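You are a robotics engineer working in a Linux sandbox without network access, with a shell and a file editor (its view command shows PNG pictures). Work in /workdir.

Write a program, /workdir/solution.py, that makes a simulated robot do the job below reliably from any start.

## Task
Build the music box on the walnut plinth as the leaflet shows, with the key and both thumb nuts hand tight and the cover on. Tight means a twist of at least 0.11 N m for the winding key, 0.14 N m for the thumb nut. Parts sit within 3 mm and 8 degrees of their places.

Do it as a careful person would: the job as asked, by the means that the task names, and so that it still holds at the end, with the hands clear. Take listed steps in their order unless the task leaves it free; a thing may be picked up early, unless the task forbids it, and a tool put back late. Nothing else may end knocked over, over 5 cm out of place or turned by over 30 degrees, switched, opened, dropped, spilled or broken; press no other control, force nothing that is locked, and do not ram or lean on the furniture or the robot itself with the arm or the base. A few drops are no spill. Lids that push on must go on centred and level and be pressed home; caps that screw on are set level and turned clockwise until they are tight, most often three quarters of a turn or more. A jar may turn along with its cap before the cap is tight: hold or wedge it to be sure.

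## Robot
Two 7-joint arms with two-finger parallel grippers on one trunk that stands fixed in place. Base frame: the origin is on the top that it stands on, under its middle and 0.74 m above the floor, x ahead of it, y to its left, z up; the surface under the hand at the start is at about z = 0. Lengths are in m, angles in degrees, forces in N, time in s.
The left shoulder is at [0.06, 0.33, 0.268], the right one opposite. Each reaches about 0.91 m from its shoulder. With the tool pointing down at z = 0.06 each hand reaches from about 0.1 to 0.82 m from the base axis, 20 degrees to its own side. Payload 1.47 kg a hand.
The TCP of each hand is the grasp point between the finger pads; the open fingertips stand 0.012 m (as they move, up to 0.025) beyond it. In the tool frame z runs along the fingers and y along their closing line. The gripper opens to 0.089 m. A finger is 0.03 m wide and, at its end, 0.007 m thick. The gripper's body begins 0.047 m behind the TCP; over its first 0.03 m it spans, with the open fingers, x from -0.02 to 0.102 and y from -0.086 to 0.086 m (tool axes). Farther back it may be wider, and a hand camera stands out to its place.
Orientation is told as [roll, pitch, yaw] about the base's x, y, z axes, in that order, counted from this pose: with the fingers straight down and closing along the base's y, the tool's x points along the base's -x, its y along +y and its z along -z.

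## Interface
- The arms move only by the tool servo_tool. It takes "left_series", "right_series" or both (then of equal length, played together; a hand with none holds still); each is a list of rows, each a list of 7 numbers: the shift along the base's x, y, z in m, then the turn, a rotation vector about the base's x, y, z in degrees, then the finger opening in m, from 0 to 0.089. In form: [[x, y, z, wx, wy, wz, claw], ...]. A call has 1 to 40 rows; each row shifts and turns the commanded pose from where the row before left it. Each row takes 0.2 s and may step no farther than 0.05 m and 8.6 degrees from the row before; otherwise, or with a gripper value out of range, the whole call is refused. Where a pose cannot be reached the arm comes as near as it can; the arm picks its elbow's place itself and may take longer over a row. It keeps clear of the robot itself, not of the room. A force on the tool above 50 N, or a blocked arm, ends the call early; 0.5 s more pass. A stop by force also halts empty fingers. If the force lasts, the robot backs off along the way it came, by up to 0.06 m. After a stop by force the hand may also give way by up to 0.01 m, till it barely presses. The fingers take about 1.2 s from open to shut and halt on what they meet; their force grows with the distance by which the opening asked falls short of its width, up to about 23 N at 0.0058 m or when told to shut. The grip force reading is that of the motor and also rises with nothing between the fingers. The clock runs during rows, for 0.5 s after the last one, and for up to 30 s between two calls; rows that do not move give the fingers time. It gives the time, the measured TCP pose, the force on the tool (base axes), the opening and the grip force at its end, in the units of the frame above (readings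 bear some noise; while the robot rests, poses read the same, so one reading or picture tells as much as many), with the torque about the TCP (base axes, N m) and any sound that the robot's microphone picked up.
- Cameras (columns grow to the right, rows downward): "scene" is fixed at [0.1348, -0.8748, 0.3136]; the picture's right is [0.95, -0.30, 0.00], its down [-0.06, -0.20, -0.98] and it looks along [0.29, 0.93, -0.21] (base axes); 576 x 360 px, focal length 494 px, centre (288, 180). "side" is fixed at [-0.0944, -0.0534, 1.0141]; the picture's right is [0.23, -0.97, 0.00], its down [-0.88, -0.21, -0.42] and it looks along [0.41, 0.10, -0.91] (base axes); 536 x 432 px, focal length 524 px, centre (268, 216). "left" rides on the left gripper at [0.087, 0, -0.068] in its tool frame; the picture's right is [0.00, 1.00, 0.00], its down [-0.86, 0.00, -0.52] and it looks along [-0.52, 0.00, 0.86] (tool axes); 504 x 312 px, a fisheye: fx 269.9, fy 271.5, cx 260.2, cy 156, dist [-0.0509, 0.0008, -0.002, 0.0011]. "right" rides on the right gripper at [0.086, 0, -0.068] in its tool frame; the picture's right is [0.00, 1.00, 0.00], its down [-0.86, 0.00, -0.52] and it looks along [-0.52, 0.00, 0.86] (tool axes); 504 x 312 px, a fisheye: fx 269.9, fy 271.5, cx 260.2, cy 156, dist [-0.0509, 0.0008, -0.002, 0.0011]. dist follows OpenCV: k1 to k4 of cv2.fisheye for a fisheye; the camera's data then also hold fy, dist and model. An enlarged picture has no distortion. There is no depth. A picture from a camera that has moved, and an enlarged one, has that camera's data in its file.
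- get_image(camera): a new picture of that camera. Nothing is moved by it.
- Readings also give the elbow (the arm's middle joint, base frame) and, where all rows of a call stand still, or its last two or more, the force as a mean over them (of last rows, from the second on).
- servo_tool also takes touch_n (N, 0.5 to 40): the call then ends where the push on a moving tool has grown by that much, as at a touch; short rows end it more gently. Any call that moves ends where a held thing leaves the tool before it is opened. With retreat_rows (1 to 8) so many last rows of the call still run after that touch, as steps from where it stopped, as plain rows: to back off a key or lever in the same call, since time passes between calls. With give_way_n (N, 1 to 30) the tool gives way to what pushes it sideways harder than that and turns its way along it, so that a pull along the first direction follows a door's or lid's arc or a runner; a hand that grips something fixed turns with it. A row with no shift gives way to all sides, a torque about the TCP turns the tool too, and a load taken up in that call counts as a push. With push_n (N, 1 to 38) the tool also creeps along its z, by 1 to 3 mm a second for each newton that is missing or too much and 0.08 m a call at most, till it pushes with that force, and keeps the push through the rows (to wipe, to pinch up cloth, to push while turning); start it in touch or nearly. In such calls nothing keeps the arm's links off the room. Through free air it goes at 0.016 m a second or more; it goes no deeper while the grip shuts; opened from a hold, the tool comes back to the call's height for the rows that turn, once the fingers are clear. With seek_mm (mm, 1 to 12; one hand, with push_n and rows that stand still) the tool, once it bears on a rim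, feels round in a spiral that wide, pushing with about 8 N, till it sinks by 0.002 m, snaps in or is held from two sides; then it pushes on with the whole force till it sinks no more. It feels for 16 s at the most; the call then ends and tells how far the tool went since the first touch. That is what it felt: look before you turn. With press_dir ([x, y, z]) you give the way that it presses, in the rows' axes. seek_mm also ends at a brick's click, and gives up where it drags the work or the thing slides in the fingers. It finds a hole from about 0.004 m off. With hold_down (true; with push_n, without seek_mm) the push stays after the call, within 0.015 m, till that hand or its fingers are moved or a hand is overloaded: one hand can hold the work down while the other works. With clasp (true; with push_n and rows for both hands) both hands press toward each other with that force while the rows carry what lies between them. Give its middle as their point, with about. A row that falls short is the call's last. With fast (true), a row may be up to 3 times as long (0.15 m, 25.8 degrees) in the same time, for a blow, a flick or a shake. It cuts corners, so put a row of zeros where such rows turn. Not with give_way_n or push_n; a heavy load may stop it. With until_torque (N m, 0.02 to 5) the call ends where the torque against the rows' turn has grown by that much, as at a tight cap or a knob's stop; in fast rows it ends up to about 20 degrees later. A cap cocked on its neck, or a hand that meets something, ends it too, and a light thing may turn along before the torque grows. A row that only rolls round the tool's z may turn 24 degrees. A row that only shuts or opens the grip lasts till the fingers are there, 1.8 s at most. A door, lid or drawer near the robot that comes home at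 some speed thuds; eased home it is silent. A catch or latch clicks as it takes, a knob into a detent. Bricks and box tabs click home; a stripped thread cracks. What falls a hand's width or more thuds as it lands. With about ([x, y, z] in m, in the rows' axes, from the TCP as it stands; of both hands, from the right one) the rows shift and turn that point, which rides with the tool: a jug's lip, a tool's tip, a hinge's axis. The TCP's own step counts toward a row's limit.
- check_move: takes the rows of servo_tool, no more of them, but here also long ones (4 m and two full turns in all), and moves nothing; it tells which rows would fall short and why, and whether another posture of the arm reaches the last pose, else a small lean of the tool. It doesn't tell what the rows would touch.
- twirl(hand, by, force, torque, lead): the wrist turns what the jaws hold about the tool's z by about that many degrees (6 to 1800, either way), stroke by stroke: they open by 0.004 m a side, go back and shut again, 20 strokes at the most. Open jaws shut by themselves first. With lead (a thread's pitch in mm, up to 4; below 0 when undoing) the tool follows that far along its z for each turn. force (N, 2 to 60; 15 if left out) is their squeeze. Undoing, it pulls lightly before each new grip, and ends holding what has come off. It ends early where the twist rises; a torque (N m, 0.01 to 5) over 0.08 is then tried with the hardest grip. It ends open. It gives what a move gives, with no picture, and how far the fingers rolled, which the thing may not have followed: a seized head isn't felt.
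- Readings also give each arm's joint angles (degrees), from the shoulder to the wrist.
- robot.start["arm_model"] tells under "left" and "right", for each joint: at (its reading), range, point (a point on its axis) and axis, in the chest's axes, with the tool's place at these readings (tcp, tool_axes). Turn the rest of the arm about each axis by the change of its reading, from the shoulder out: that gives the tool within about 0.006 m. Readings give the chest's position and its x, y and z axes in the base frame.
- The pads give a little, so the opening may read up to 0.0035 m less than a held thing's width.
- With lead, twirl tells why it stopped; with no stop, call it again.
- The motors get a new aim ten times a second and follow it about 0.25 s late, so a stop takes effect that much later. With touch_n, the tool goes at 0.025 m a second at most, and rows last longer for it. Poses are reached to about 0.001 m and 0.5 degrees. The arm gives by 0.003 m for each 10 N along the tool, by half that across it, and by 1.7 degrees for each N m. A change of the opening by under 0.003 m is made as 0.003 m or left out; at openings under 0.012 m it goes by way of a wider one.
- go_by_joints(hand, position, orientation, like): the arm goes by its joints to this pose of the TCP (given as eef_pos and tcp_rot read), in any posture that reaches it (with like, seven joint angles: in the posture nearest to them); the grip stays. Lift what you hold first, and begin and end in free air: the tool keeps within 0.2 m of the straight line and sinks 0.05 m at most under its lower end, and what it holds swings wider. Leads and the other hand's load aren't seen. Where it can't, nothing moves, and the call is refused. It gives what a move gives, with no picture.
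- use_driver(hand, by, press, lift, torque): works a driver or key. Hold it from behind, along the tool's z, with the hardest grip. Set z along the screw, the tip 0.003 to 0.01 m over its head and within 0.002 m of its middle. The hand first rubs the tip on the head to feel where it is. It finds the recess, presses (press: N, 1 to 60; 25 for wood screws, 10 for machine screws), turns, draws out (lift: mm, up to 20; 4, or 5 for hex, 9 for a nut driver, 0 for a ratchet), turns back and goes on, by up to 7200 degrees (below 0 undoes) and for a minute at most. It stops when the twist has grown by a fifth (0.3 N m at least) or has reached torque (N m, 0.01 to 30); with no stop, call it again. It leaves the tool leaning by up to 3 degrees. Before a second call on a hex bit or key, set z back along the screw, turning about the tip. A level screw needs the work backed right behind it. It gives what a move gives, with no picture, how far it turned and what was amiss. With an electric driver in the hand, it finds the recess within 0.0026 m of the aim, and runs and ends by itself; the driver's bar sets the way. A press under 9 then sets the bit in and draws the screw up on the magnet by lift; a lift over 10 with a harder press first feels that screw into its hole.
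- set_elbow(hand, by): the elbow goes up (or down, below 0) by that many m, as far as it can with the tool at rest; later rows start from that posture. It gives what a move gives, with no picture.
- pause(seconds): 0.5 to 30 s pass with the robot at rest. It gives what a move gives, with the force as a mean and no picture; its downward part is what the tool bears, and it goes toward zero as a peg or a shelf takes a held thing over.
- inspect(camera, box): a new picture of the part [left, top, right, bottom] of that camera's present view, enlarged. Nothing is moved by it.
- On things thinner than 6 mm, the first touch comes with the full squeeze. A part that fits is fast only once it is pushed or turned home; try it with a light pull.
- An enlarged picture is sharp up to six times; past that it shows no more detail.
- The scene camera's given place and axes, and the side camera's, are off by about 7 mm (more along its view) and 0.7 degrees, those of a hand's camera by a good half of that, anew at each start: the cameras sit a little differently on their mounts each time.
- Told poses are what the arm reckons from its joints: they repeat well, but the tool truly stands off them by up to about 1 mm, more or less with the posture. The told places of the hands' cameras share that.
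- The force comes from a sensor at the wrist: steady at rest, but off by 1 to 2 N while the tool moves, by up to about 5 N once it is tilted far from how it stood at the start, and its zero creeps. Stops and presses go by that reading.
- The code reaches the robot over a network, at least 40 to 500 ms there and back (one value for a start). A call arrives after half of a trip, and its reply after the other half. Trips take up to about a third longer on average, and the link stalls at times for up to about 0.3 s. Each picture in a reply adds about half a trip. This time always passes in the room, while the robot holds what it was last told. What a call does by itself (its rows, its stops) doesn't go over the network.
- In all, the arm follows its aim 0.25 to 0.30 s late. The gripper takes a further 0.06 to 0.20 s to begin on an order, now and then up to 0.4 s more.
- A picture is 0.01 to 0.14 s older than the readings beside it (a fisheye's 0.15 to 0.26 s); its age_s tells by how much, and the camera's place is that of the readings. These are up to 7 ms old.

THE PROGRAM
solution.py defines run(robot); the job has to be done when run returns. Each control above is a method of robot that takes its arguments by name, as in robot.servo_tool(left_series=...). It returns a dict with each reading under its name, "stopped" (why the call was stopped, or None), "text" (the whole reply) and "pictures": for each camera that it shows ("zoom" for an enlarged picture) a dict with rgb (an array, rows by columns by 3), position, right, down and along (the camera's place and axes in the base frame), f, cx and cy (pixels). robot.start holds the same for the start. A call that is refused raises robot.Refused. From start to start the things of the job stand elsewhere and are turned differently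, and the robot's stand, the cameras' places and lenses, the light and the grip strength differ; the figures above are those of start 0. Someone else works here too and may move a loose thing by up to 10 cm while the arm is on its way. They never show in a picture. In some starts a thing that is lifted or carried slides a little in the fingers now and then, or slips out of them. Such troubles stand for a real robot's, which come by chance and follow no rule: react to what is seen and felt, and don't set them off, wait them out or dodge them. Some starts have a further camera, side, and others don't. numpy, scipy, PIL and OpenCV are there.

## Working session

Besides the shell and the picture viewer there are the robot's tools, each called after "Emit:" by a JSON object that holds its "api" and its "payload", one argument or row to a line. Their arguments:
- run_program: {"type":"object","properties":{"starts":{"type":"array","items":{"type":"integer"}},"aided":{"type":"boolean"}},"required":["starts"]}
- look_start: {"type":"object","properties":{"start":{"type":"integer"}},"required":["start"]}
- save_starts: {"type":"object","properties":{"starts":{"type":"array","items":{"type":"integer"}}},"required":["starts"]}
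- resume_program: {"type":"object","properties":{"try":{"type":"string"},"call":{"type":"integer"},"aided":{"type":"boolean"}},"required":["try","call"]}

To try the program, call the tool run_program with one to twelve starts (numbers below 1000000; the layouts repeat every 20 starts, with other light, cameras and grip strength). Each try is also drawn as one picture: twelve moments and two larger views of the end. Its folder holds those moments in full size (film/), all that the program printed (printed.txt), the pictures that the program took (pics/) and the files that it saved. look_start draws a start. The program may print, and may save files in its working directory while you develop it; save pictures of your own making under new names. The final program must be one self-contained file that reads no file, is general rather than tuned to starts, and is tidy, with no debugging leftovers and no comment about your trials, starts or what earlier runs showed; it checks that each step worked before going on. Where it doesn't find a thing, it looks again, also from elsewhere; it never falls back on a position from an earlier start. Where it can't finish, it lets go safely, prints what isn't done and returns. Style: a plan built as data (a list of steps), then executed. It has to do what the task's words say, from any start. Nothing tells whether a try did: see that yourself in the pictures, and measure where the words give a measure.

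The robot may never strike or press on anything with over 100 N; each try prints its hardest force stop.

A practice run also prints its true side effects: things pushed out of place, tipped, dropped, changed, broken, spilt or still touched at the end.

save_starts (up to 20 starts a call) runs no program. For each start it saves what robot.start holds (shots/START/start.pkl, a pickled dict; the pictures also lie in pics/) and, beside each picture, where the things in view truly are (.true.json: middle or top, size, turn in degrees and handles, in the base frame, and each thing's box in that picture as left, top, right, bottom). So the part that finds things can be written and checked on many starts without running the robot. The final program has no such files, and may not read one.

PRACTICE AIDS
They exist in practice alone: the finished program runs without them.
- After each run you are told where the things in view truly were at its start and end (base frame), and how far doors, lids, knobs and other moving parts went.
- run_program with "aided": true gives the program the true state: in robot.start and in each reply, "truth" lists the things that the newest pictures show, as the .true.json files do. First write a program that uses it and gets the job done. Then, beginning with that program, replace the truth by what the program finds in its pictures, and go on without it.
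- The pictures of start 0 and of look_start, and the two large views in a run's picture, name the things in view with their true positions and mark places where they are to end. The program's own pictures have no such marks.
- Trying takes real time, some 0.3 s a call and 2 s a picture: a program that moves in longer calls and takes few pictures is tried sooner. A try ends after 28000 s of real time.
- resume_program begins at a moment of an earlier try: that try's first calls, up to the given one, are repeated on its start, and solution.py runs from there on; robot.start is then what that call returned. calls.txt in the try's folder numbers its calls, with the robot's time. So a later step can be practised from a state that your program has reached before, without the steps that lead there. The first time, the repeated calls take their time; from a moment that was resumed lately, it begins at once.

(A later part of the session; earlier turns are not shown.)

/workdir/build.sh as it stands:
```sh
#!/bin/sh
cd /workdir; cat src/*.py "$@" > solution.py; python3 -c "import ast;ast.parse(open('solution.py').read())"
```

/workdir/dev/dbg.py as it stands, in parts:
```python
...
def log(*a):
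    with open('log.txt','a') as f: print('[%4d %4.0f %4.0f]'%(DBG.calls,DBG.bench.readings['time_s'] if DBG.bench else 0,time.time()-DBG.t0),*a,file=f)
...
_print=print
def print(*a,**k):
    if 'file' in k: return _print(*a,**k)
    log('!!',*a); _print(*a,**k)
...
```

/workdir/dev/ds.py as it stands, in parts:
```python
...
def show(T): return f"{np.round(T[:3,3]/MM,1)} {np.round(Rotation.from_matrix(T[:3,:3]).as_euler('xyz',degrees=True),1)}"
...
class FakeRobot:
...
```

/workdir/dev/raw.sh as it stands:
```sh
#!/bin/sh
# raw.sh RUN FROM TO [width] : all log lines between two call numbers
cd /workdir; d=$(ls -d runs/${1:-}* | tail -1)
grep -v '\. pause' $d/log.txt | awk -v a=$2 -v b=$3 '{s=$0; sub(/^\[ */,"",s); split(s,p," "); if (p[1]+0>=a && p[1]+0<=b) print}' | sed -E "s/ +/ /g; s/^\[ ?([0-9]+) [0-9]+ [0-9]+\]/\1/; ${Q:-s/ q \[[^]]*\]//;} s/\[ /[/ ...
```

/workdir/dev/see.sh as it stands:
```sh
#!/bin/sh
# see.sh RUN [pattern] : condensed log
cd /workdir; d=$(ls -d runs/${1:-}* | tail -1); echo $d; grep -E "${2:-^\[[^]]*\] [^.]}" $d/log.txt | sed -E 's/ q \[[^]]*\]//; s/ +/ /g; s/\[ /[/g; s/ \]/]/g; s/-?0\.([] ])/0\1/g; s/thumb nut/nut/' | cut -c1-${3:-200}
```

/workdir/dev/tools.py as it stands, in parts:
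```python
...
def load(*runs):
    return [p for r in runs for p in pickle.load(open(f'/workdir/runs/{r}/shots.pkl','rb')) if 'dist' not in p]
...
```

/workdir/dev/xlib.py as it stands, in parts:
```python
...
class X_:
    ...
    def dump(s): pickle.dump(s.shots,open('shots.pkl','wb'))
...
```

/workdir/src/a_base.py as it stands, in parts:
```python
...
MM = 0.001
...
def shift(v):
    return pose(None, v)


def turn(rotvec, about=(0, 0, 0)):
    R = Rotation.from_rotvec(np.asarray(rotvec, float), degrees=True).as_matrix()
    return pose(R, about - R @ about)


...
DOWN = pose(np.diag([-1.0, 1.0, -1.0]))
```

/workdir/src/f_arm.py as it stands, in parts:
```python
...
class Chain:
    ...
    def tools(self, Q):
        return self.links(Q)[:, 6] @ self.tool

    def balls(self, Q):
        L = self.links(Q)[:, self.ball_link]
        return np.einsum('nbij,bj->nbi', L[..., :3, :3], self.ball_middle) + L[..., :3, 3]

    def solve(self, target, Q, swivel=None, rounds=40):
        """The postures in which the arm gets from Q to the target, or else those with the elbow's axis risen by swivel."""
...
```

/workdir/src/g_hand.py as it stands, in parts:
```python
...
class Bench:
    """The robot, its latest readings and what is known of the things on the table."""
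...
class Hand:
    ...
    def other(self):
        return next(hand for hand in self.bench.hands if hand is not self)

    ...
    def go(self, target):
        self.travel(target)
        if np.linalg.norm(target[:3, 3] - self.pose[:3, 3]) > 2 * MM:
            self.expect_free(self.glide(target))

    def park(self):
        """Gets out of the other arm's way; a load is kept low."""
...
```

```bash
cd /workdir && Q=' ' sh dev/raw.sh 032_start216 136 232 185 | grep -vE 'STOCK|found'
```

```text
136 . go_by l -> [309.8 -7.5 170.9] [0.3 -0.1 179.8] F [-0.1 0.2 0.0] Tz 0.01 w 68.8 q [46 -6 7 133 1 52 52]  
137 . servo l 1 [0 0 0 0 0 0] -> [309.8 -7.5 170.8] [0.3 -0.1 179.9] F [-0.1 0.2 -0.1] Tz 0.0 w 88.8 q [46 -6 7 133 1 52 52]  
140 . go_by l -> [260.4 -37.9 170.7] [-0.1 0.2 60.2] F [-0.1 0.3 -0.1] Tz 0.01 w 88.8 q [53 -6 8 133 1 52 -59]  
142 STUDY bedplate 0.52 [276.2 -8.1 23.6] [-0.4 0.1 -101.8] moved 0.2 ERR [0.3 -0.2 -0.4] yaw 0 tilt 0/0 [139 142]
142 SEAT bedplate [-0.6 0.5 -0.2] [0.2 0.3 -0.2]
142 SEAT bedplate [-0.6 0.5 -0.2] [0.2 0.3 -0.2]
142 == mounting the spring barrel
143 . go_by l -> [446.1 330.2 552.9] [0.2 0.1 180.0] F [-0.1 0.2 0.0] Tz 0.01 w 88.8 q [63 0 -63 60 0 120 0] room 62 
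143 !REFUSED go_by_joints right [86 15 0 96 0 69 116] 
143 !REFUSED go_by_joints right [68 16 21 96 -6 69 120] 
143 !REFUSED go_by_joints right [104 16 -21 96 6 69 112] 
143 !REFUSED go_by_joints right [119 19 -38 96 12 70 108] 
143 !REFUSED go_by_joints right [53 19 38 96 -12 70 124] 
143 !REFUSED go_by_joints right [36 27 62 95 -25 73 132] 
144 . go_by r -> [324.6 -162.9 199.7] [-0.2 0.2 141.7] F [-0.1 -0.3 0.0] Tz 0.01 w 88.8 q [5 -33 25 149 15 62 58]  
144 !REFUSED go_by_joints right [86 15 0 96 0 69 116] 
144 !REFUSED go_by_joints right [68 16 21 96 -6 69 120] 
145 . go_by r -> [63. 184.6 237.2] [-0.1 0.1 120.0] F [0.1 -0.5 -0.2] Tz 0.0 w 88.8 q [87 8 3 106 -1 66 150] room 10 
148 . go_by r -> [62.5 184.7 237.3] [-0.1 0.0 120.1] F [-0.3 -0.2 0.0] Tz 0.0 w 88.8 q [87 8 3 106 -1 66 150] room 9 
150 ! moved spring barrel 0.50 [109. 208.8 7.1] [-4.8 0.8 13.5] ERR [0.9 -3.5 7.1] yaw -18 tilt 5/0
150 ! stale first nut ERR [-0.2 -2. 9.] yaw -90 tilt 8/0
150 ! moved governor 0.44 [177.6 333.7 4.4] [98. -88.5 -97.] ERR [1.6 1.4 -2.6] yaw -99 tilt 90/90
151 . go_by r -> [446.3 -330.4 552.2] [0.0 0.2 -179.9] F [0.4 0.0 -0.1] Tz 0.0 w 88.8 q [59 -1 -59 60 0 120 0]  
152 . go_by l -> [156.3 184.1 121.] [0.1 -15.3 150.0] F [-0.3 0.1 0.1] Tz 0.01 w 88.8 q [14 -52 38 167 31 77 -7] room 46 
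155 . go_by l -> [107.9 190.7 122.6] [0.2 20.2 -90.0] F [0.0 0.1 0.0] Tz 0.01 w 88.8 q [35 -58 46 168 27 82 138] room 7 
157 STUDY spring barrel 0.55 [108.2 212.9 -0.1] [-0.4 0.7 13.9] moved 8.0 ERR [0.3 -0.1 -0.1] yaw -17 tilt 1/0 [154 157]
157 PLAN spring barrel [('r' 33 'tilt 1') ('r' 33 'tilt 0')]
158 . go_by l -> [324.8 162.9 200.2] [0.3 0.1 -130.0] F [0.0 0.3 -0.3] Tz 0.01 w 88.8 q [5 -33 25 149 15 62 69]  
159 . go_by l -> [446.4 330.1 553.1] [-0.1 0.2 179.9] F [-0.1 0.5 0.0] Tz 0.0 w 88.8 q [75 0 -74 60 0 120 0] room 63 
160 . go_by r -> [107.7 212.7 116.7] [-0.7 0.4 -16.4] F [0.1 -0.1 -0.2] Tz 0.02 w 88.8 q [72 22 15 108 -6 52 -74] room 9 
161 . servo r 1 [0 0 0 0 0 0] -> [108.8 213. 117.3] [-0.7 0.4 -16.4] F [-0.5 0.2 -0.2] Tz 0.02 w 42.4 q [72 22 15 107 -6 52 -75] room 8 
162 . servo r 14 [0 0 -64. 0 0 0] {t6} -> [108.5 212.6 53.8] [-0.8 0.4 -16.4] F [-0.4 -0.2 0.4] Tz 0.0 w 42.4 q [72 29 14 110 -9 44 -73] room 10 
164 track spring barrel 0.64 moved [0.5 0.1 0.2] [0 -0.2 0] ERR [0.8 0 0.1] yaw -47 tilt 1/0
165 . servo r 6 [0 1. -21. 0 0 0] {t6} -> [108.5 213. 47.1] [-0.7 0.4 -16.4] F [0.0 -0.2 0.1] Tz 0.01 w 42.4 q [72 30 14 110 -9 43 -73] room 10 right hand out of reach approached as far
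167 track spring barrel 0.64 moved [0 0.1 0.1] [0.1 -0.1 0] ERR [0.8 0.1 0.1] yaw -47 tilt 0/0
168 . servo r 2 [0 0 -14. 0 0 0] -> [108.4 213. 47.2] [-0.7 0.4 -16.4] F [0.0 0.0 0.1] Tz 0.01 w 42.4 q [72 30 14 110 -9 43 -73] room 10 right hand out of reach approached as far as the
169 . servo r 2 [0 0 -14. 0 0 0] -> [108.4 213. 47.2] [-0.7 0.4 -16.4] F [0.2 0.2 0.1] Tz 0.01 w 42.4 q [72 30 14 110 -9 43 -73] room 10 right hand out of reach approached as far as the
170 . servo r 19 [0 0 -18. 0 0 0] {t4.0} -> [108.4 213. 47.2] [-0.7 0.4 -16.4] F [0.2 0.1 0.1] Tz 0.01 w 42.4 q [72 30 14 110 -9 43 -73] room 10 
171 . servo r 2 [0 0 -18. 0 0 0] -> [108.4 213. 47.2] [-0.7 0.4 -16.4] F [-0.1 -0.1 0.0] Tz 0.01 w 42.4 q [72 30 14 110 -9 43 -73] room 10 right hand out of reach approached as far as t
172 . servo r 2 [0 0 -18. 0 0 0] -> [108.4 213. 47.2] [-0.7 0.4 -16.4] F [0.2 0.0 0.0] Tz 0.01 w 42.4 q [72 30 14 110 -9 43 -73] room 10 right hand out of reach approached as far as the
173 . servo r 1 [0 0 0 0 0 0] -> [108.5 213.2 46.8] [-0.7 0.4 -16.4] F [-0.3 0.0 -0.2] Tz 0.01 w 0.0 q [72 30 14 110 -9 43 -73] room 10 
174 . servo r 1 [0 0 0 0 0 0] -> [108.5 213.2 46.8] [-0.7 0.4 -16.4] F [-0.2 -0.1 -0.1] Tz 0.01 w 42.9 q [72 30 14 110 -9 43 -73] room 10 
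175 . servo r 11 [0 0 50 0 0 0] {t12} -> [109. 213.3 96.7] [-0.8 0.4 -16.3] F [-0.1 0.4 -0.2] Tz 0.0 w 42.9 q [71 24 15 108 -8 49 -74] room 11 
175 !! While mounting the spring barrel: the fingers did not close on the spring barrel.
175 == mounting the spring barrel
176 . servo r 5 [0 0 68. 0 0 0] -> [108.3 213. 164.9] [-0.7 0.4 -16.4] F [-0.1 0.2 -0.6] Tz 0.01 w 42.9 q [69 19 17 104 -6 58 -75] room 9 
177 . go_by r -> [109.6 213. 165.3] [-0.7 0.3 -16.4] F [0.6 0.1 -0.1] Tz 0.0 w 42.9 q [69 19 17 104 -6 59 -75] room 10 stopped (left hand): the arm was blocked (arm near the other arm);
177 !! While mounting the spring barrel: the right arm was stopped: stopped (left hand): the arm was blocked (arm near the other arm); the commanded pose is now the measured one.
177 == mounting the spring barrel
177 !REFUSED go_by_joints right [85 0 -85 60 0 120 0] 
178 . servo r 7 [0 0 119. 0 0 0] -> [108.5 212.9 167.1] [-0.8 0.4 -16.3] F [0.0 0.4 0.1] Tz 0.01 w 42.9 q [69 19 17 104 -6 59 -75] room 9 right hand out of reach approached as far as th
179 . go_by r -> [446.1 -330.8 552.7] [0.0 0.0 180.0] F [0.2 0.2 0.0] Tz 0.01 w 42.9 q [76 0 -76 60 0 120 0]  
180 . go_by l -> [324.6 162.5 199.9] [-0.2 0.3 145.6] F [-0.1 0.4 0.1] Tz 0.01 w 88.8 q [6 -33 24 149 14 62 -15]  
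181 . go_by l -> [158. 127. 242.] [0.1 0.2 120.1] F [0.1 0.4 0.0] Tz 0.01 w 88.8 q [15 -66 33 153 30 89 -30] room 47 
184 . go_by l -> [208. 213.4 242.1] [0.0 -0.2 -180.0] F [0.0 0.2 0.1] Tz 0.01 w 88.8 q [-1 -70 25 157 23 91 8] room 53 
186 ! stale first nut ERR [-0.2 -2. 9.] yaw -90 tilt 8/0
187 . go_by l -> [161.3 184.5 120.9] [-0.3 -15.3 149.8] F [0.2 0.9 -0.1] Tz 0.05 w 88.8 q [18 -48 33 167 27 74 -4] room 55 
190 . go_by l -> [110 153. 121.7] [-0.1 -15.1 90.0] F [0.1 0.5 0.1] Tz 0.02 w 88.8 q [34 -53 46 166 29 75 -40] room 32 
192 STUDY spring barrel 0.53 [108.4 212.8 0.1] [0.2 0.1 -17.8] moved 1.0 ERR [0.4 -0.2 0.1] yaw -49 tilt 0/0 [189 192]
192 PLAN spring barrel [('r' 33 'tilt 0') ('r' 33 'tilt 0')]
193 . go_by l -> [323.6 162.5 200.5] [-0.2 0.4 140.7] F [0.0 0.4 0.3] Tz 0.01 w 88.8 q [6 -33 24 149 15 62 -20]  
194 . go_by l -> [446.5 330.4 552.5] [-0.1 0.2 179.9] F [0.0 0.2 0.1] Tz 0.01 w 88.8 q [79 -1 -77 60 -2 120 1] room 59 
195 . go_by r -> [108. 212.8 213.8] [0.1 0.1 -20.0] F [-0.3 0.3 0.2] Tz 0.01 w 42.9 q [83 15 2 101 -1 64 -75] room 12 
196 . servo r 33 [0 0 -160 0 0 0] {t6} -> [108.5 212.4 207.1] [0.1 0.1 -20.1] F [0.0 0.1 0.1] Tz 0.01 w 42.9 q [83 15 2 101 -1 63 -75] room 13 right hand out of reach approached as far 
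198 track spring barrel 0.60 moved [0.3 0.5 0.1] [-0.1 -0.1 0] ERR [0.7 0.2 0.1] yaw -51 tilt 0/0
199 . servo r 37 [0 1. -175. 0 0 0] {t6} -> [108.5 212.5 207.4] [0.1 0.1 -20.1] F [0.0 0.3 0.2] Tz 0.01 w 42.9 q [83 15 2 101 -1 63 -75] room 14 right hand out of reach approached as fa
201 track spring barrel 0.61 moved [0 0 0] [0 -0.2 0] ERR [0.7 0.3 0.1] yaw -51 tilt 0/0
202 . servo r 10 [0 1. -174. 0 0 0] -> [108.5 212.5 207.4] [0.1 0.1 -20.1] F [0.1 0.2 0.1] Tz 0.01 w 42.9 q [83 15 2 101 -1 63 -75] room 14 right hand out of reach approached as far as 
203 . servo r 10 [0 1. -174. 0 0 0] -> [108.5 212.5 207.4] [0.1 0.1 -20.1] F [-0.2 0.3 0.2] Tz 0.01 w 42.9 q [83 15 2 101 -1 63 -75] room 14 right hand out of reach approached as far as
204 . servo r 40 [0 0.2 -39.8 0 0 0] {t4.0} -> [108.3 212.7 203.1] [0.1 0.1 -20.0] F [-0.1 0.2 0.0] Tz 0.01 w 42.9 q [116 18 -35 102 12 64 -83] room 14 
205 . servo r 40 [0 0.2 -39.8 0 0 0] {t4.0} -> [108.3 212.7 203.1] [0.1 0.1 -20.0] F [0.1 0.5 -0.2] Tz 0.01 w 42.9 q [116 18 -35 102 12 64 -83] room 14 
206 . servo r 40 [0 0.2 -39.8 0 0 0] {t4.0} -> [108.3 212.7 203.1] [0.1 0.1 -20.0] F [0.1 0.5 -0.1] Tz 0.01 w 42.9 q [116 18 -35 102 12 64 -83] room 14 
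207 . servo r 40 [0 0.2 -39.8 0 0 0] {t4.0} -> [108.3 212.7 203.1] [0.1 0.1 -20.0] F [-0.2 0.2 -0.1] Tz 0.01 w 42.9 q [116 18 -35 102 12 64 -83] room 14 
208 . servo r 20 [0 0.1 -18.9 0 0 0] {t4.0} -> [108.3 212.7 203.1] [0.1 0.1 -20.0] F [0.1 0.2 -0.2] Tz 0.01 w 42.9 q [116 18 -35 102 12 64 -83] room 14 
209 . servo r 10 [0 1. -174. 0 0 0] -> [108.3 212.7 203.1] [0.1 0.1 -20.0] F [0.0 0.2 -0.1] Tz 0.01 w 42.9 q [116 18 -35 102 12 64 -83] room 14 right hand out of reach approached as far
210 . servo r 10 [0 1. -174. 0 0 0] -> [108.3 212.7 203.1] [0.1 0.1 -20.0] F [0.0 0.2 -0.2] Tz 0.01 w 42.9 q [116 18 -35 102 12 64 -83] room 14 right hand out of reach approached as far
211 . servo r 1 [0 0 0 0 0 0] -> [108.3 212.7 203.] [0.1 0.1 -20.0] F [0.0 0.1 -0.1] Tz 0.01 w 0.0 q [116 18 -35 102 12 64 -83] room 13 
212 . servo r 1 [0 0 0 0 0 0] -> [108.2 212.7 203.] [0.1 0.1 -20.0] F [0.2 0.3 -0.3] Tz 0.01 w 43.2 q [116 18 -35 102 12 64 -83] room 13 
213 . servo r 11 [0 0 50 0 0 0] {t12} -> [108.3 212.6 244.8] [0.1 0.1 -20.0] F [0.4 -0.2 -0.3] Tz 0.01 w 43.2 q [115 16 -34 97 10 70 -82] room 18 right hand out of reach approached as f
213 !! While mounting the spring barrel: the fingers did not close on the spring barrel.
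213 == mounting the spring barrel
214 . go_by r -> [108.3 212.8 244.9] [0.1 0.1 -20.0] F [0.0 0.3 -0.1] Tz 0.01 w 43.2 q [115 16 -34 97 10 70 -82] room 17 stopped (left hand): the arm was blocked (arm near the other arm
214 !! While mounting the spring barrel: the right arm was stopped: stopped (left hand): the arm was blocked (arm near the other arm); the commanded pose is now the measured one.
214 == mounting the spring barrel
215 . go_by r -> [446.3 -331.4 552.7] [0.1 -0.1 179.9] F [0.3 -0.5 -0.3] Tz 0.02 w 43.2 q [71 0 -72 60 0 120 0]  
216 . go_by l -> [324.8 162.8 199.9] [-0.2 0.1 153.7] F [0.0 0.3 -0.1] Tz 0.01 w 88.8 q [6 -32 24 149 14 62 -6]  
217 . go_by l -> [195.1 163.7 242.4] [0.1 0.1 149.9] F [0.1 0.4 0.0] Tz 0.02 w 88.8 q [0 -70 33 154 31 92 -16] room 59 
220 . go_by l -> [324.7 162.5 200] [0.2 0.2 -130.3] F [0.2 0.5 0.2] Tz 0.02 w 88.8 q [5 -33 25 149 15 62 69]  
220 !REFUSED go_by_joints left [22 -62 27 149 14 110 154] 
221 . go_by l -> [324.6 162.5 200.3] [0.4 0.1 -87.8] F [0.1 0.3 0.0] Tz 0.01 w 88.8 q [4 -33 26 149 15 62 111]  
221 !REFUSED go_by_joints left [22 -62 27 149 14 110 154] 
222 . go_by l -> [324.6 162.5 200.1] [0.4 0.1 -66.8] F [-0.1 0.3 0.0] Tz 0.01 w 88.8 q [3 -33 27 149 16 62 132]  
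222 !REFUSED go_by_joints left [22 -62 27 149 14 110 154] 
223 . go_by l -> [316.5 152.3 361.7] [-0.1 -0.9 -58.4] F [-0.1 0.4 0.0] Tz 0.01 w 88.8 q [4 -35 20 124 12 89 143]  
223 !REFUSED go_by_joints left [22 -62 27 149 14 110 154] 
224 . go_by l -> [324.6 162.8 199.6] [0.1 -0.1 -51.0] F [-0.1 0.2 0.3] Tz 0.02 w 88.8 q [4 -33 26 149 16 62 148]  
224 !REFUSED go_by_joints left [22 -62 27 149 14 110 154] 
225 . go_by l -> [512.8 330 449.3] [0.0 0.0 -29.3] F [0.0 0.5 -0.1] Tz 0.01 w 88.8 q [-3 0 3 80 0 100 151] room 64 
225 !REFUSED go_by_joints left [22 -62 27 149 14 110 154] 
226 . go_by l -> [108.9 113.5 241.7] [0.0 0.2 90.2] F [0.0 0.3 0.1] Tz 0.02 w 88.8 q [12 -78 39 152 39 100 -60] room 57 
228 ! stale first nut ERR [-0.2 -2. 9.] yaw -90 tilt 8/0
229 . go_by l -> [140 161. 120.9] [0.2 -14.8 120.0] F [0.0 0.3 0.3] Tz 0.02 w 88.8 q [22 -50 43 165 30 75 -24] room 57 
231 !REFUSED go_by_joints left [21 -60 20 175 27 84 -159] 
232 . servo l 6 [0 0 84. 0 0 0] -> [140 161.1 205.3] [0.1 -14.9 119.9] F [0.1 0.5 -0.1] Tz 0.03 w 88.8 q [22 -55 33 155 22 91 -24] room 39 
232 !REFUSED go_by_joints left [21 -60 20 175 27 84 -159] 
```

```bash
cd /workdir && sh dev/see.sh 032_start216 '\] (!!|==|PLAN|!  moved)' 130 | tail -32; cat > dev/x13.py <<'E'
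exec(open('/workdir/dev/ds.py').read())
b=Bench(FakeRobot('/workdir/runs/032_start216')); L,R=b.hands
for q,p in (((72,30,14,110,-9,43,-73),(75,0,-74,60,0,120,0)),((69,19,17,104,-6,58,-75),(75,0,-74,60,0,120,0)),((83,15,2,101,-1,63,-75),(79,-1,-77,60,-2,120,1)),((116,18,-35,102,12,64,-83),(79,-1,-77,60,-2,120,1)),((115,16,-34,97,10,70,-82),(79,-1,-77,60,-2,120,1)),((87,8,3,106,-1,66,150),(63,0,-63,60,0,120,0)),((86,15,0,96,0,69,116),(63,0,-63,60,0,120,0)),((36,27,62,95,-25,73,132),(63,0,-63,60,0,120,0))):
    A=R.chain.balls(np.array([q],float))[0]; B=L.chain.balls(np.array([p],float))[0]
    D=np.linalg.norm(A[:,None]-B,axis=-1)-R.chain.ball_radius[:,None]-L.chain.ball_radius
    x,y,z=A.T; tr=np.hypot(x+0.2*z-0.01,y)-0.055-R.chain.ball_radius
    res={}
    for i in range(len(A)):
        for j in range(len(B)):
            k=(int(R.chain.ball_link[i]),int(L.chain.ball_link[j])); res[k]=min(res.get(k,9),D[i,j])
    print(q,[(k,round(v*1e3)) for k,v in sorted(res.items(),key=lambda kv:kv[1])[:5]],'trunk',round(tr.min()*1e3),R.chain.ball_link[tr.argmin()],A[tr.argmin()])
E
python3 dev/x13.py
```

```text
[456 930 1375] PLAN cylinder [('r', 22, 'tilt 0'), ('r', 22, 'tilt 0')]
[463 948 1389] !! While mounting the cylinder: the fingers met something on the way to the cylinder.
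[463 948 1389] == mounting the cylinder
[477 969 1411] PLAN cylinder [('l', 22, 'tilt 0'), ('l', 22, 'tilt 0')]
[485 993 1428] !! While mounting the cylinder: the fingers met something on the way to the cylinder.
[485 993 1428] == mounting the cylinder
[499 1014 1450] PLAN cylinder [('l', 22, 'tilt 0'), ('l', 22, 'tilt 0')]
[506 1034 1464] !! While mounting the cylinder: the fingers met something on the way to the cylinder.
[506 1034 1464] == mounting the cylinder
[520 1056 1500] PLAN cylinder [('l', 22, 'tilt 0'), ('l', 22, 'tilt 0')]
[560 1134 1580] == mounting the governor
[572 1152 1610] PLAN governor None
[589 1199 1646] !! While mounting the governor: the fingers did not close on the governor.
[589 1199 1646] == mounting the governor
[608 1231 1686] PLAN governor None
[608 1231 1686] !! While mounting the governor: neither hand can take the governor.
[608 1231 1686] == mounting the governor
[620 1258 1722] PLAN governor None
[620 1258 1723] !! While mounting the governor: neither hand can take the governor.
[620 1258 1723] == mounting the governor
[632 1284 1756] PLAN governor None
[632 1284 1756] !! While mounting the governor: neither hand can take the governor.
[632 1284 1756] == mounting the governor
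[644 1311 1789] PLAN governor None
[661 1358 1821] !! While mounting the governor: the fingers did not close on the governor.
[661 1358 1821] == mounting the governor
[674 1377 1849] PLAN governor None
[674 1377 1849] !! While mounting the governor: neither hand can take the governor.
[674 1377 1849] == mounting the governor
[686 1404 1881] PLAN governor None
[686 1404 1881] !! While mounting the governor: neither hand can take the governor.
[688 1419 1890] !! Not done: mounting the governor, mounting the comb, mounting the first nut, tightening the first thumb nut, mou
(72, 30, 14, 110, -9, 43, -73) [((6, 0), 13), ((5, 0), 28), ((5, 1), 64), ((6, 1), 93), ((4, 0), 124)] trunk 89 3 [0.11 0.07 0.37]
(69, 19, 17, 104, -6, 58, -75) [((6, 0), 13), ((6, 1), 21), ((5, 1), 37), ((5, 0), 41), ((5, 2), 46)] trunk 101 3 [0.11 0.05 0.47]
(83, 15, 2, 101, -1, 63, -75) [((6, 0), 13), ((6, 1), 17), ((5, 2), 32), ((5, 1), 38), ((5, 0), 66)] trunk 89 3 [0.1  0.04 0.5 ]
(116, 18, -35, 102, 12, 64, -83) [((6, 0), 13), ((6, 1), 17), ((5, 2), 35), ((5, 1), 38), ((5, 0), 61)] trunk 63 3 [0.07 0.04 0.5 ]
(115, 16, -34, 97, 10, 70, -82) [((6, 0), 15), ((6, 1), 16), ((5, 2), 26), ((5, 1), 38), ((6, 2), 86)] trunk 70 3 [0.07 0.04 0.53]
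(87, 8, 3, 106, -1, 66, 150) [((6, 1), 11), ((5, 1), 41), ((6, 0), 44), ((5, 2), 50), ((5, 0), 97)] trunk 57 3 [0.06 0.01 0.53]
(86, 15, 0, 96, 0, 69, 116) [((6, 1), 10), ((5, 2), 15), ((6, 0), 16), ((5, 1), 25), ((5, 0), 80)] trunk 86 3 [0.09 0.04 0.52]
(36, 27, 62, 95, -25, 73, 132) [((6, 1), 8), ((6, 0), 13), ((5, 2), 14), ((5, 1), 23), ((5, 0), 78)] trunk 121 6 [0.06 0.16 0.29]
```

```bash
cd /workdir && sh dev/see.sh 032_start216 '\] (!!|==|PLAN|!  moved|STUDY (gov|cyl))' 150 | awk 'NR>16' | head -24; Q=' ' sh dev/raw.sh 032_start216 572 589 175 | grep -vE 'STOCK|found'; sh dev/raw.sh 032_start216 456 463 175
```

```text
[177 372 799] == mounting the spring barrel
[192 396 867] PLAN spring barrel [('r', 33, 'tilt 0'), ('r', 33, 'tilt 0')]
[213 489 928] !! While mounting the spring barrel: the fingers did not close on the spring barrel.
[213 489 928] == mounting the spring barrel
[214 489 929] !! While mounting the spring barrel: the right arm was stopped: stopped (left hand): the arm was blocked (arm near the other arm); the c
[214 489 929] == mounting the spring barrel
[241 544 1011] PLAN spring barrel [('r', 33, 'tilt 0'), ('r', 33, 'tilt 0')]
[283 639 1085] == mounting the winding key
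[297 665 1113] PLAN winding key [('r', 34, 'tilt 0'), ('r', 34, 'tilt 53'), ('l', 5, 'tilt 52'), ('l', 5, 'tilt 0')]
[359 763 1198] == tightening the winding key
[421 869 1319] == mounting the cylinder
[429 883 1332] ! moved first nut 0.61 [216.4 -327.8 5.9] [-0.9 -2.1 -0.3] ERR [-0.9 -0.7 -2.2] yaw 91 tilt 2/0
[435 895 1343] STUDY cylinder 0.56 [301.2 -129.1 10.8] [177.1 -0.2 -161.] moved 3.6 ERR [0.2 -0.1 -0.2] yaw -0 tilt 177/68 [432, 435]
[435 895 1344] PLAN cylinder [('r', 22, 'tilt 0'), ('r', 22, 'tilt 0')]
[442 911 1355] !! While mounting the cylinder: the fingers met something on the way to the cylinder.
[442 911 1355] == mounting the cylinder
[456 930 1374] STUDY cylinder 0.42 [301.4 -128.9 10.7] [-1.4 -0.1 -161.] moved 1.0 ERR [0.4 0.1 -0.3] yaw 0 tilt 1/68 [453, 456]
[456 930 1375] PLAN cylinder [('r', 22, 'tilt 0'), ('r', 22, 'tilt 0')]
[463 948 1389] !! While mounting the cylinder: the fingers met something on the way to the cylinder.
[463 948 1389] == mounting the cylinder
[477 969 1407] STUDY cylinder 0.45 [301.3 -129. 10.8] [178.8 -0.1 -160.8] moved 0.4 ERR [0.3 0 -0.2] yaw 0 tilt 179/68 [474, 477]
[477 969 1411] PLAN cylinder [('l', 22, 'tilt 0'), ('l', 22, 'tilt 0')]
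[485 993 1428] !! While mounting the cylinder: the fingers met something on the way to the cylinder.
[485 993 1428] == mounting the cylinder
572 STUDY governor 0.63 [176.1 332.4 6.5] [24.9 89.8 -153.1] moved 3.1 ERR [0.1 -0.2 -0.5] yaw -155 tilt 90/90 [569 572]
572 PLAN governor None
573 . go_by l -> [167.1 332.1 123.5] [0.0 -30.1 -178.3] F [0.3 0.3 0.2] Tz 0.04 w 88.8 q [-1 -41 0 169 0 82 0] room 16 
574 . servo l 1 [0 0 0 0 0 0] -> [167.2 332.1 123.5] [0.0 -30.2 -178.2] F [0.3 0.1 0.3] Tz 0.02 w 35.5 q [-1 -41 0 169 0 82 0] room 16 
575 . servo l 15 [0 0 -69. 0 0 0] {t6} -> [167. 331.9 102.3] [0.0 -30.2 -178.2] F [0.3 0.1 0.2] Tz 0.03 w 35.5 q [-1 -38 0 171 0 77 0] room 17 left hand out of reach approache
577 track governor 0.71 moved [-0.4 0 0] [0 0.2 -0.1] ERR [-0.3 -0.2 -0.4] yaw -164 tilt 90/90
578 . servo l 15 [0 0 -69. 0 0 0] {t6} -> [167.1 331.9 102.4] [0.0 -30.2 -178.2] F [0.4 0.1 0.2] Tz 0.02 w 35.5 q [-1 -38 0 171 0 77 0] room 18 left hand out of reach approach
580 track governor 0.71 moved [0 0 -0.1] [-0.1 0.1 -0.1] ERR [-0.3 -0.1 -0.5] yaw -161 tilt 90/90
581 . servo l 5 [0 0 -69. 0 0 0] -> [167.1 331.9 102.4] [0.0 -30.2 -178.2] F [0.3 0.1 0.3] Tz 0.02 w 35.5 q [-1 -38 0 171 0 77 0] room 17 left hand out of reach approached as 
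582 . servo l 5 [0 0 -69. 0 0 0] -> [167.1 331.9 102.4] [0.0 -30.2 -178.2] F [0.3 0.1 0.1] Tz 0.02 w 35.5 q [-1 -38 0 171 0 77 0] room 18 left hand out of reach approached as 
583 . servo l 40 [0 0 -40 0 0 0] {t4.0} -> [167.1 331.9 102.4] [0.0 -30.2 -178.2] F [0.4 0.0 0.2] Tz 0.02 w 35.5 q [-1 -38 0 171 0 77 0] room 17 
584 . servo l 34 [0 0 -33. 0 0 0] {t4.0} -> [167.1 331.9 102.4] [0.0 -30.2 -178.2] F [0.4 0.1 0.2] Tz 0.02 w 35.5 q [-1 -38 0 171 0 77 0] room 18 
585 . servo l 5 [0 0 -73. 0 0 0] -> [167.1 331.9 102.4] [0.0 -30.2 -178.2] F [0.3 0.1 0.2] Tz 0.02 w 35.5 q [-1 -38 0 171 0 77 0] room 17 left hand out of reach approached as 
586 . servo l 5 [0 0 -73. 0 0 0] -> [167.1 331.9 102.4] [0.0 -30.2 -178.2] F [0.3 0.1 0.1] Tz 0.03 w 35.5 q [-1 -38 0 171 0 77 0] room 17 left hand out of reach approached as 
587 . servo l 1 [0 0 0 0 0 0] -> [167.1 331.9 102.4] [0.0 -30.2 -178.2] F [0.4 0.2 0.2] Tz 0.03 w 0.0 q [-1 -38 0 171 0 77 0] room 17 
588 . servo l 1 [0 0 0 0 0 0] -> [167.1 331.9 102.3] [0.0 -30.2 -178.2] F [0.5 0.1 0.1] Tz 0.02 w 36.0 q [-1 -38 0 171 0 77 0] room 17 
589 . servo l 11 [0 0 50 0 0 0] {t12} -> [167.2 331.8 152.2] [0.0 -30.2 -178.2] F [0.3 0.1 0.1] Tz 0.02 w 36.0 q [-1 -44 0 166 0 89 0] room 18 
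589 !! While mounting the governor: the fingers did not close on the governor.
589 == mounting the governor
456 STUDY cylinder 0.42 [301.4 -128.9 10.7] [-1.4 -0.1 -161.] moved 1.0 ERR [0.4 0.1 -0.3] yaw 0 tilt 1/68 [453 456]
456 PLAN cylinder [('r' 22 'tilt 0') ('r' 22 'tilt 0')]
457 . go_by r -> [284.1 -135.2 117.4] [0.0 -0.1 19.0] F [0.0 0.2 0.2] Tz 0.02 w 88.8  
458 . servo r 1 [0 0 0 0 0 0] -> [284.1 -135.1 117.4] [0.0 -0.1 19.0] F [0.2 0.2 0.0] Tz 0.02 w 32.3  
459 . servo r 14 [0 0 -65. 0 0 0] {t6} -> [284.1 -135.2 51.8] [0.0 -0.1 19.0] F [0.0 0.0 0.5] Tz 0.02 w 32.3  
461 track cylinder 0.58 moved [0.2 -0.3 0.1] [0 0 0.1] ERR [0.6 -0.3 -0.2] yaw 0 tilt 0/68
462 . servo r 5 [0 0 -20 0 0 0] {t6} -> [284.3 -134.8 42.8] [0.1 -0.1 19.0] F [-1.3 -0.7 3.8] Tz 0.04 w 32.3  STOP 4 (right hand): dF as muc 
463 . servo r 11 [0 0 50 0 0 0] {t12} -> [284.3 -135.4 92.4] [0.0 -0.1 19.0] F [0.0 -0.2 0.1] Tz 0.01 w 32.3  
463 !! While mounting the cylinder: the fingers met something on the way to the cylinder.
463 == mounting the cylinder
```

```bash
cd /workdir && cat > dev/x13.py <<'E'
exec(open('/workdir/dev/ds.py').read())
b=Bench(FakeRobot('/workdir/runs/032_start216')); L,R=b.hands
print(L.chain.limits.T)
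def pairs(h,q):
    c=h.chain; A=c.balls(np.array([q],float))[0]
    D=np.linalg.norm(A[:,None]-A,axis=-1)-c.ball_radius[:,None]-c.ball_radius; res={}
    for i in range(len(A)):
        for j in range(len(A)):
            k=(int(c.ball_link[i]),int(c.ball_link[j]))
            if k[0]-k[1]>=2 and k[1]<3 and k[0]>2 and D[i,j]<res.get(k,(9,))[0]: res[k]=(D[i,j],i)
    return [(k,round(v[0]*1e3),v[1]) for k,v in sorted(res.items(),key=lambda kv:kv[1])[:6]]
print(len(L.chain.ball_link),L.chain.ball_link)
for q in ((-1,-38,0,171,0,77,0),(35,-58,46,168,27,82,138),(21,-60,20,175,27,84,-159),(22,-62,27,149,14,110,154),(80,-44,-17,154,-12,69,141),(14,-52,38,167,31,77,-7)):
    print(q,pairs(L,q),show(L.chain.tools(np.array([q],float))[0]))
q=np.array([(-1,-38,0,171,0,77,0)],float); T=L.chain.tools(q)[0]
for dz in (20,40,60,73): print(dz,L.chain.solve(shift(Z*-dz*MM)@T,q),pairs(L,L.chain.solve(shift(Z*-dz*MM)@T,q)[0][0]))
E
python3 dev/x13.py; grep -h "out of reach" runs/032_start216/log.txt | sed 's/.*room//' | sort | uniq -c | sort -rn | head -5; python3 - <<'E'
import re,glob,numpy as np
m4=[]
for f in glob.glob('/workdir/runs/0[23]*/log.txt'):
    for l in open(f):
        m=re.search(r' q \[(.*?)\] room',l)
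        if m: m4.append(np.array(m[1].split(),float))
m4=np.array(m4); print(m4.min(0),m4.max(0))
import json
for s in range(20):
    T={}
    for f in glob.glob(f'/workdir/shots/{s}/pics/*.true.json'):
        for t in json.load(open(f))['things']: T[t['name'],tuple(t['centre'])]=t
    near=[(t['name'][:8],round(1e3*np.hypot(t['centre'][0]-0.06,abs(t['centre'][1])-0.33)),t['centre'][:2],t['tilt']) for t in T.values() if np.hypot(t['centre'][0]-0.06,abs(t['centre'][1])-0.33)<0.15]
    if near: print(s,near)
E
```

```text
[[-175. -116. -175.   -3. -175.  -95. -175.]
 [ 175.  118.  175.  181.  175.  178.  175.]]
41 [0 0 0 0 0 1 1 1 1 1 1 1 2 2 2 3 3 3 3 3 3 3 4 4 4 5 5 5 5 5 6 6 6 6 6 6 6 6 6 6 6]
(-1, -38, 0, 171, 0, 77, 0) [((6, 0), 29, 40), ((3, 1), 43, 16), ((6, 1), 75, 33), ((3, 0), 80, 21), ((5, 0), 85, 25), ((4, 0), 86, 22)] [166.8 331.9 102.5] [180.  30.   1.]
(35, -58, 46, 168, 27, 82, 138) [((6, 0), 18, 34), ((6, 1), 37, 34), ((3, 1), 37, 20), ((4, 1), 54, 22), ((5, 1), 61, 25), ((4, 0), 76, 22)] [105.  192.1 120.6] [-179.6  -20.8   89.5]
(21, -60, 20, 175, 27, 84, -159) [((6, 1), 5, 34), ((6, 0), 16, 38), ((3, 1), 40, 16), ((4, 0), 43, 23), ((3, 0), 62, 21), ((5, 1), 63, 29)] [123.1 212.7 121.1] [ 179.8  -20.7 -179.7]
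(22, -62, 27, 149, 14, 110, 154) [((6, 1), 6, 39), ((6, 0), 44, 34), ((3, 1), 50, 15), ((5, 1), 113, 29), ((5, 0), 137, 29), ((4, 1), 152, 22)] [107.2 214.6 264.5] [179.8 -22.  120.2]
(80, -44, -17, 154, -12, 69, 141) [((3, 1), 50, 15), ((6, 0), 142, 37), ((3, 0), 152, 21), ((5, 0), 172, 25), ((4, 0), 172, 22), ((6, 1), 174, 37)] [190.4  98.7 216.1] [-179.7    0.5   69.1]
(14, -52, 38, 167, 31, 77, -7) [((3, 1), 45, 16), ((6, 1), 46, 33), ((4, 1), 65, 22), ((5, 1), 76, 25), ((6, 0), 77, 33), ((4, 0), 77, 22)] [158.4 181.7 123.1] [-179.9   14.5  -30.7]
20 (array([[ -1.  , -33.93,  -0.  , 172.62,   0.  ,  71.31,  -0.  ]]), array([ True])) [((6, 0), 28, 40), ((3, 1), 42, 16), ((3, 0), 73, 21), ((5, 0), 76, 25), ((4, 0), 78, 22), ((6, 1), 84, 33)]
40 (array([[ -1.  , -29.03,  -0.  , 173.87,   0.  ,  65.17,  -0.  ]]), array([ True])) [((6, 0), 28, 40), ((3, 1), 41, 16), ((3, 0), 67, 21), ((5, 0), 70, 25), ((4, 0), 73, 22), ((6, 1), 94, 33)]
60 (array([[ -1.  , -23.32,  -0.  , 174.7 ,   0.  ,  58.61,  -0.  ]]), array([ True])) [((6, 0), 31, 40), ((3, 1), 40, 16), ((3, 0), 64, 21), ((5, 0), 65, 25), ((4, 0), 69, 22), ((5, 1), 91, 25)]
73 (array([[ -1.  , -19.19,  -0.  , 175.  ,   0.  ,  54.19,  -0.  ]]), array([ True])) [((6, 0), 35, 33), ((3, 1), 40, 16), ((3, 0), 62, 21), ((5, 0), 64, 25), ((4, 0), 67, 22), ((5, 1), 89, 25)]
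      4  14  right hand out of reach, approached as far as the arm can: row 1 (row 1: the arm would meet the other arm; short by 0.019 m and 0.0 degrees) stops so far: 1
      2  17  left hand out of reach, approached as far as the arm can: row 1 (row 1: the arm would meet the robot's body; short by 0.018 m and 0.0 degrees) stops so far: 2
      2  16  left hand out of reach, approached as far as the arm can: row 1 (row 1: the arm would meet the robot's body; short by 0.019 m and 0.0 degrees) stops so far: 2
      2  16  left hand out of reach, approached as far as the arm can: row 1 (row 1: the arm would meet the robot's body; short by 0.018 m and 0.0 degrees) stops so far: 2
      2  10  right hand out of reach, approached as far as the arm can: row 1 (row 1: the arm would meet the robot's body; short by 0.018 m and 0.0 degrees)
[ -96.  -94. -125.   18. -171.  -85. -176.] [148.  72. 118. 179. 160. 141. 177.]
1 [('spring b', 144, [0.201, 0.302], 0)]
2 [('spring b', 141, [0.198, 0.303], 0)]
3 [('thumb nu', 142, [0.18, -0.405], 0)]
5 [('fan gove', 136, [0.168, 0.247], 0)]
6 [('fan gove', 146, [0.169, 0.233], 0)]
8 [('spring b', 148, [0.194, 0.268], 0)]
9 [('spring b', 123, [0.174, 0.284], 19)]
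11 [('pinned c', 143, [0.189, -0.269], 0)]
12 [('spring b', 128, [0.153, 0.242], 0)]
13 [('fan gove', 129, [0.189, 0.338], 0)]
14 [('spring b', 137, [0.197, 0.34], 0)]
16 [('spring b', 126, [0.108, 0.213], 0), ('fan gove', 99, [0.159, 0.332], 90)]
```

```bash
cd /workdir && cat > dev/r2.py <<'E'

def run(robot):
    import re
    bench=Bench(robot); out=[]; C=np.array([0.06,0.33,0])
    for hi,azs,leans in ((0,(0,-50),(30,45)),(1,(-60,-90,-25),(0,20))):
        h=bench.hands[hi]; h.other.park()
        for az,lean,yaw in itertools.product(azs,leans,(0,90,180,270)):
            d=np.array([np.cos(np.radians(az)),np.sin(np.radians(az)),0])
            R=turn(Z*az)@turn(Y*lean)@turn(Z*yaw)@DOWN
            T=shift(C+0.2*d+0.17*Z)@R
            try: h.go(T)
            except Trouble as e: _print('no',hi,az,lean,yaw); continue
            for z,op in ((0.03,0.035),(0.03,0.08),(0.07,0.035),(0.12,0.035)):
                rows=[[0,0,z-0.17,0,0,0,op]]+[[*(-0.004*d),0,0,0,op]]*39
                r=robot.check_move(**{h.name+'_series':[list(map(float,x)) for x in rows]})
                out.append(dict(hi=hi,az=az,lean=lean,yaw=yaw,z=z,op=op,T=h.pose,q=h.joints,other=h.other.joints,d=d,text=r['text']))
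                pickle.dump(out,open('probe.pkl','wb'))
E
./build.sh dev/dbg.py dev/r2.py
```

```text
(no output)
```

Emit:
{"api": "run_program", "payload": {
  "starts": [0],
  "aided": true
}}

```text
start 0: the program ran to its end; ended at 220 s after 207 calls; force stops 0; side effects: none; picture: runs/034_start0/film.png
truly, at the start (base frame, m): walnut plinth middle [0.321, -0.014, 0.03], turned -104.0 degrees; bedplate middle [0.404, 0.207, 0.025], turned 14.0 degrees; spring barrel middle [0.218, 0.292, 0.013], turned 134.0 degrees; pinned cylinder middle [0.323, -0.225, 0.024], turned -90.0 degrees; fan governor middle [0.21, 0.359, 0.017], turned 83.0 degrees; steel comb middle [0.324, -0.328, 0.021], turned -90.0 degrees; clear cover middle [0.417, -0.278, 0.047], turned 89.0 degrees; winding key middle [0.25, 0.158, 0.013], turned -56.0 degrees; thumb nut middle [0.277, -0.226, 0.017], turned 29.0 degrees; thumb nut middle [0.26, -0.31, 0.017], turned -90.0 degrees; music box leaflet middle [0.608, -0.069, 0.133], turned -88.0 degrees; movement board middle [0.325, 0.22, 0.009], turned -90.0 degrees; cover board middle [0.345, -0.27, 0.016], turned -90.0 degrees; pen pot middle [0.65, 0.48, 0.049], turned -70.0 degrees
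truly, at the end (base frame, m): walnut plinth middle [0.321, -0.014, 0.03], turned -104.0 degrees; bedplate middle [0.404, 0.207, 0.025], turned 14.0 degrees; spring barrel middle [0.218, 0.292, 0.013], turned 134.0 degrees; pinned cylinder middle [0.323, -0.225, 0.024], turned -90.0 degrees; fan governor middle [0.21, 0.359, 0.017], turned 83.0 degrees; steel comb middle [0.324, -0.328, 0.021], turned -90.0 degrees; clear cover middle [0.417, -0.278, 0.047], turned 89.0 degrees; winding key middle [0.25, 0.158, 0.013], turned -56.0 degrees; thumb nut middle [0.277, -0.226, 0.017], turned 29.0 degrees; thumb nut middle [0.26, -0.31, 0.017], turned -90.0 degrees; movement board middle [0.325, 0.22, 0.009], turned -90.0 degrees
```

```bash
cd /workdir && cat runs/034_start0/printed.txt | tr '\n' ';'; python3 - <<'E'
import pickle
P=pickle.load(open('runs/034_start0/probe.pkl','rb')); print(len(P))
for p in P[::31]: print(p['hi'],p['az'],p['lean'],p['yaw'],p['z'],p['text'][:420].replace('\n',' | '),'...',p['text'][-200:].replace('\n',' | '))
E
```

```text
160
0 0 30 0 0.03 left hand would fall short: row 21, 22, 23, 24, 25, 26, 27, 28, 29, 30, 31, 32, 33, 34, 35, 36, 37, 38, 39, 40 (row 21: the arm would meet the robot's body; short by 0.005 m and 0.0 degrees; no clear posture reaches the last pose from here) ... 23, 24, 25, 26, 27, 28, 29, 30, 31, 32, 33, 34, 35, 36, 37, 38, 39, 40 (row 21: the arm would meet the robot's body; short by 0.005 m and 0.0 degrees; no clear posture reaches the last pose from here)
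0 0 45 270 0.12 left hand would fall short: row 23, 24, 25, 26, 27, 28, 29, 30, 31, 32, 33, 34, 35, 36, 37, 38, 39, 40 (row 23: the arm would meet the robot's body; short by 0.004 m and 0.0 degrees; no clear posture reaches the last pose from here) ... 23, 24, 25, 26, 27, 28, 29, 30, 31, 32, 33, 34, 35, 36, 37, 38, 39, 40 (row 23: the arm would meet the robot's body; short by 0.004 m and 0.0 degrees; no clear posture reaches the last pose from here)
0 -50 45 270 0.07 left hand would fall short: row 24, 25, 26, 27, 28, 29, 30, 31, 32, 33, 34, 35, 36, 37, 38, 39, 40 (row 24: the arm would meet the robot's body; short by 0.004 m and 0.0 degrees; no clear posture reaches the last pose from here) ... row 24, 25, 26, 27, 28, 29, 30, 31, 32, 33, 34, 35, 36, 37, 38, 39, 40 (row 24: the arm would meet the robot's body; short by 0.004 m and 0.0 degrees; no clear posture reaches the last pose from here)
1 -60 20 270 0.03 right hand would fall short: row 19, 20, 21, 22, 23, 24, 25, 26, 27, 28, 29, 30, 31, 32, 33, 34, 35, 36, 37, 38, 39, 40 (row 19: the arm would meet the robot's body; short by 0.005 m and 0.0 degrees; no clear posture reaches the last pose from here) ... 23, 24, 25, 26, 27, 28, 29, 30, 31, 32, 33, 34, 35, 36, 37, 38, 39, 40 (row 19: the arm would meet the robot's body; short by 0.005 m and 0.0 degrees; no clear posture reaches the last pose from here)
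1 -90 20 270 0.03 right hand would fall short: row 21, 22, 23, 24, 25, 26, 27, 28, 29, 30, 31, 32, 33, 34, 35, 36, 37, 38, 39, 40 (row 21: the arm would meet the robot's body; short by 0.005 m and 0.0 degrees; no clear posture reaches the last pose from here) ... 23, 24, 25, 26, 27, 28, 29, 30, 31, 32, 33, 34, 35, 36, 37, 38, 39, 40 (row 21: the arm would meet the robot's body; short by 0.005 m and 0.0 degrees; no clear posture reaches the last pose from here)
1 -25 20 180 0.12 right hand would fall short: row 31, 32, 33, 34, 35, 36, 37, 38, 39, 40 (row 31: the arm would meet the other arm; short by 0.004 m and 0.0 degrees; no clear posture reaches the last pose from here) ... right hand would fall short: row 31, 32, 33, 34, 35, 36, 37, 38, 39, 40 (row 31: the arm would meet the other arm; short by 0.004 m and 0.0 degrees; no clear posture reaches the last pose from here)
```

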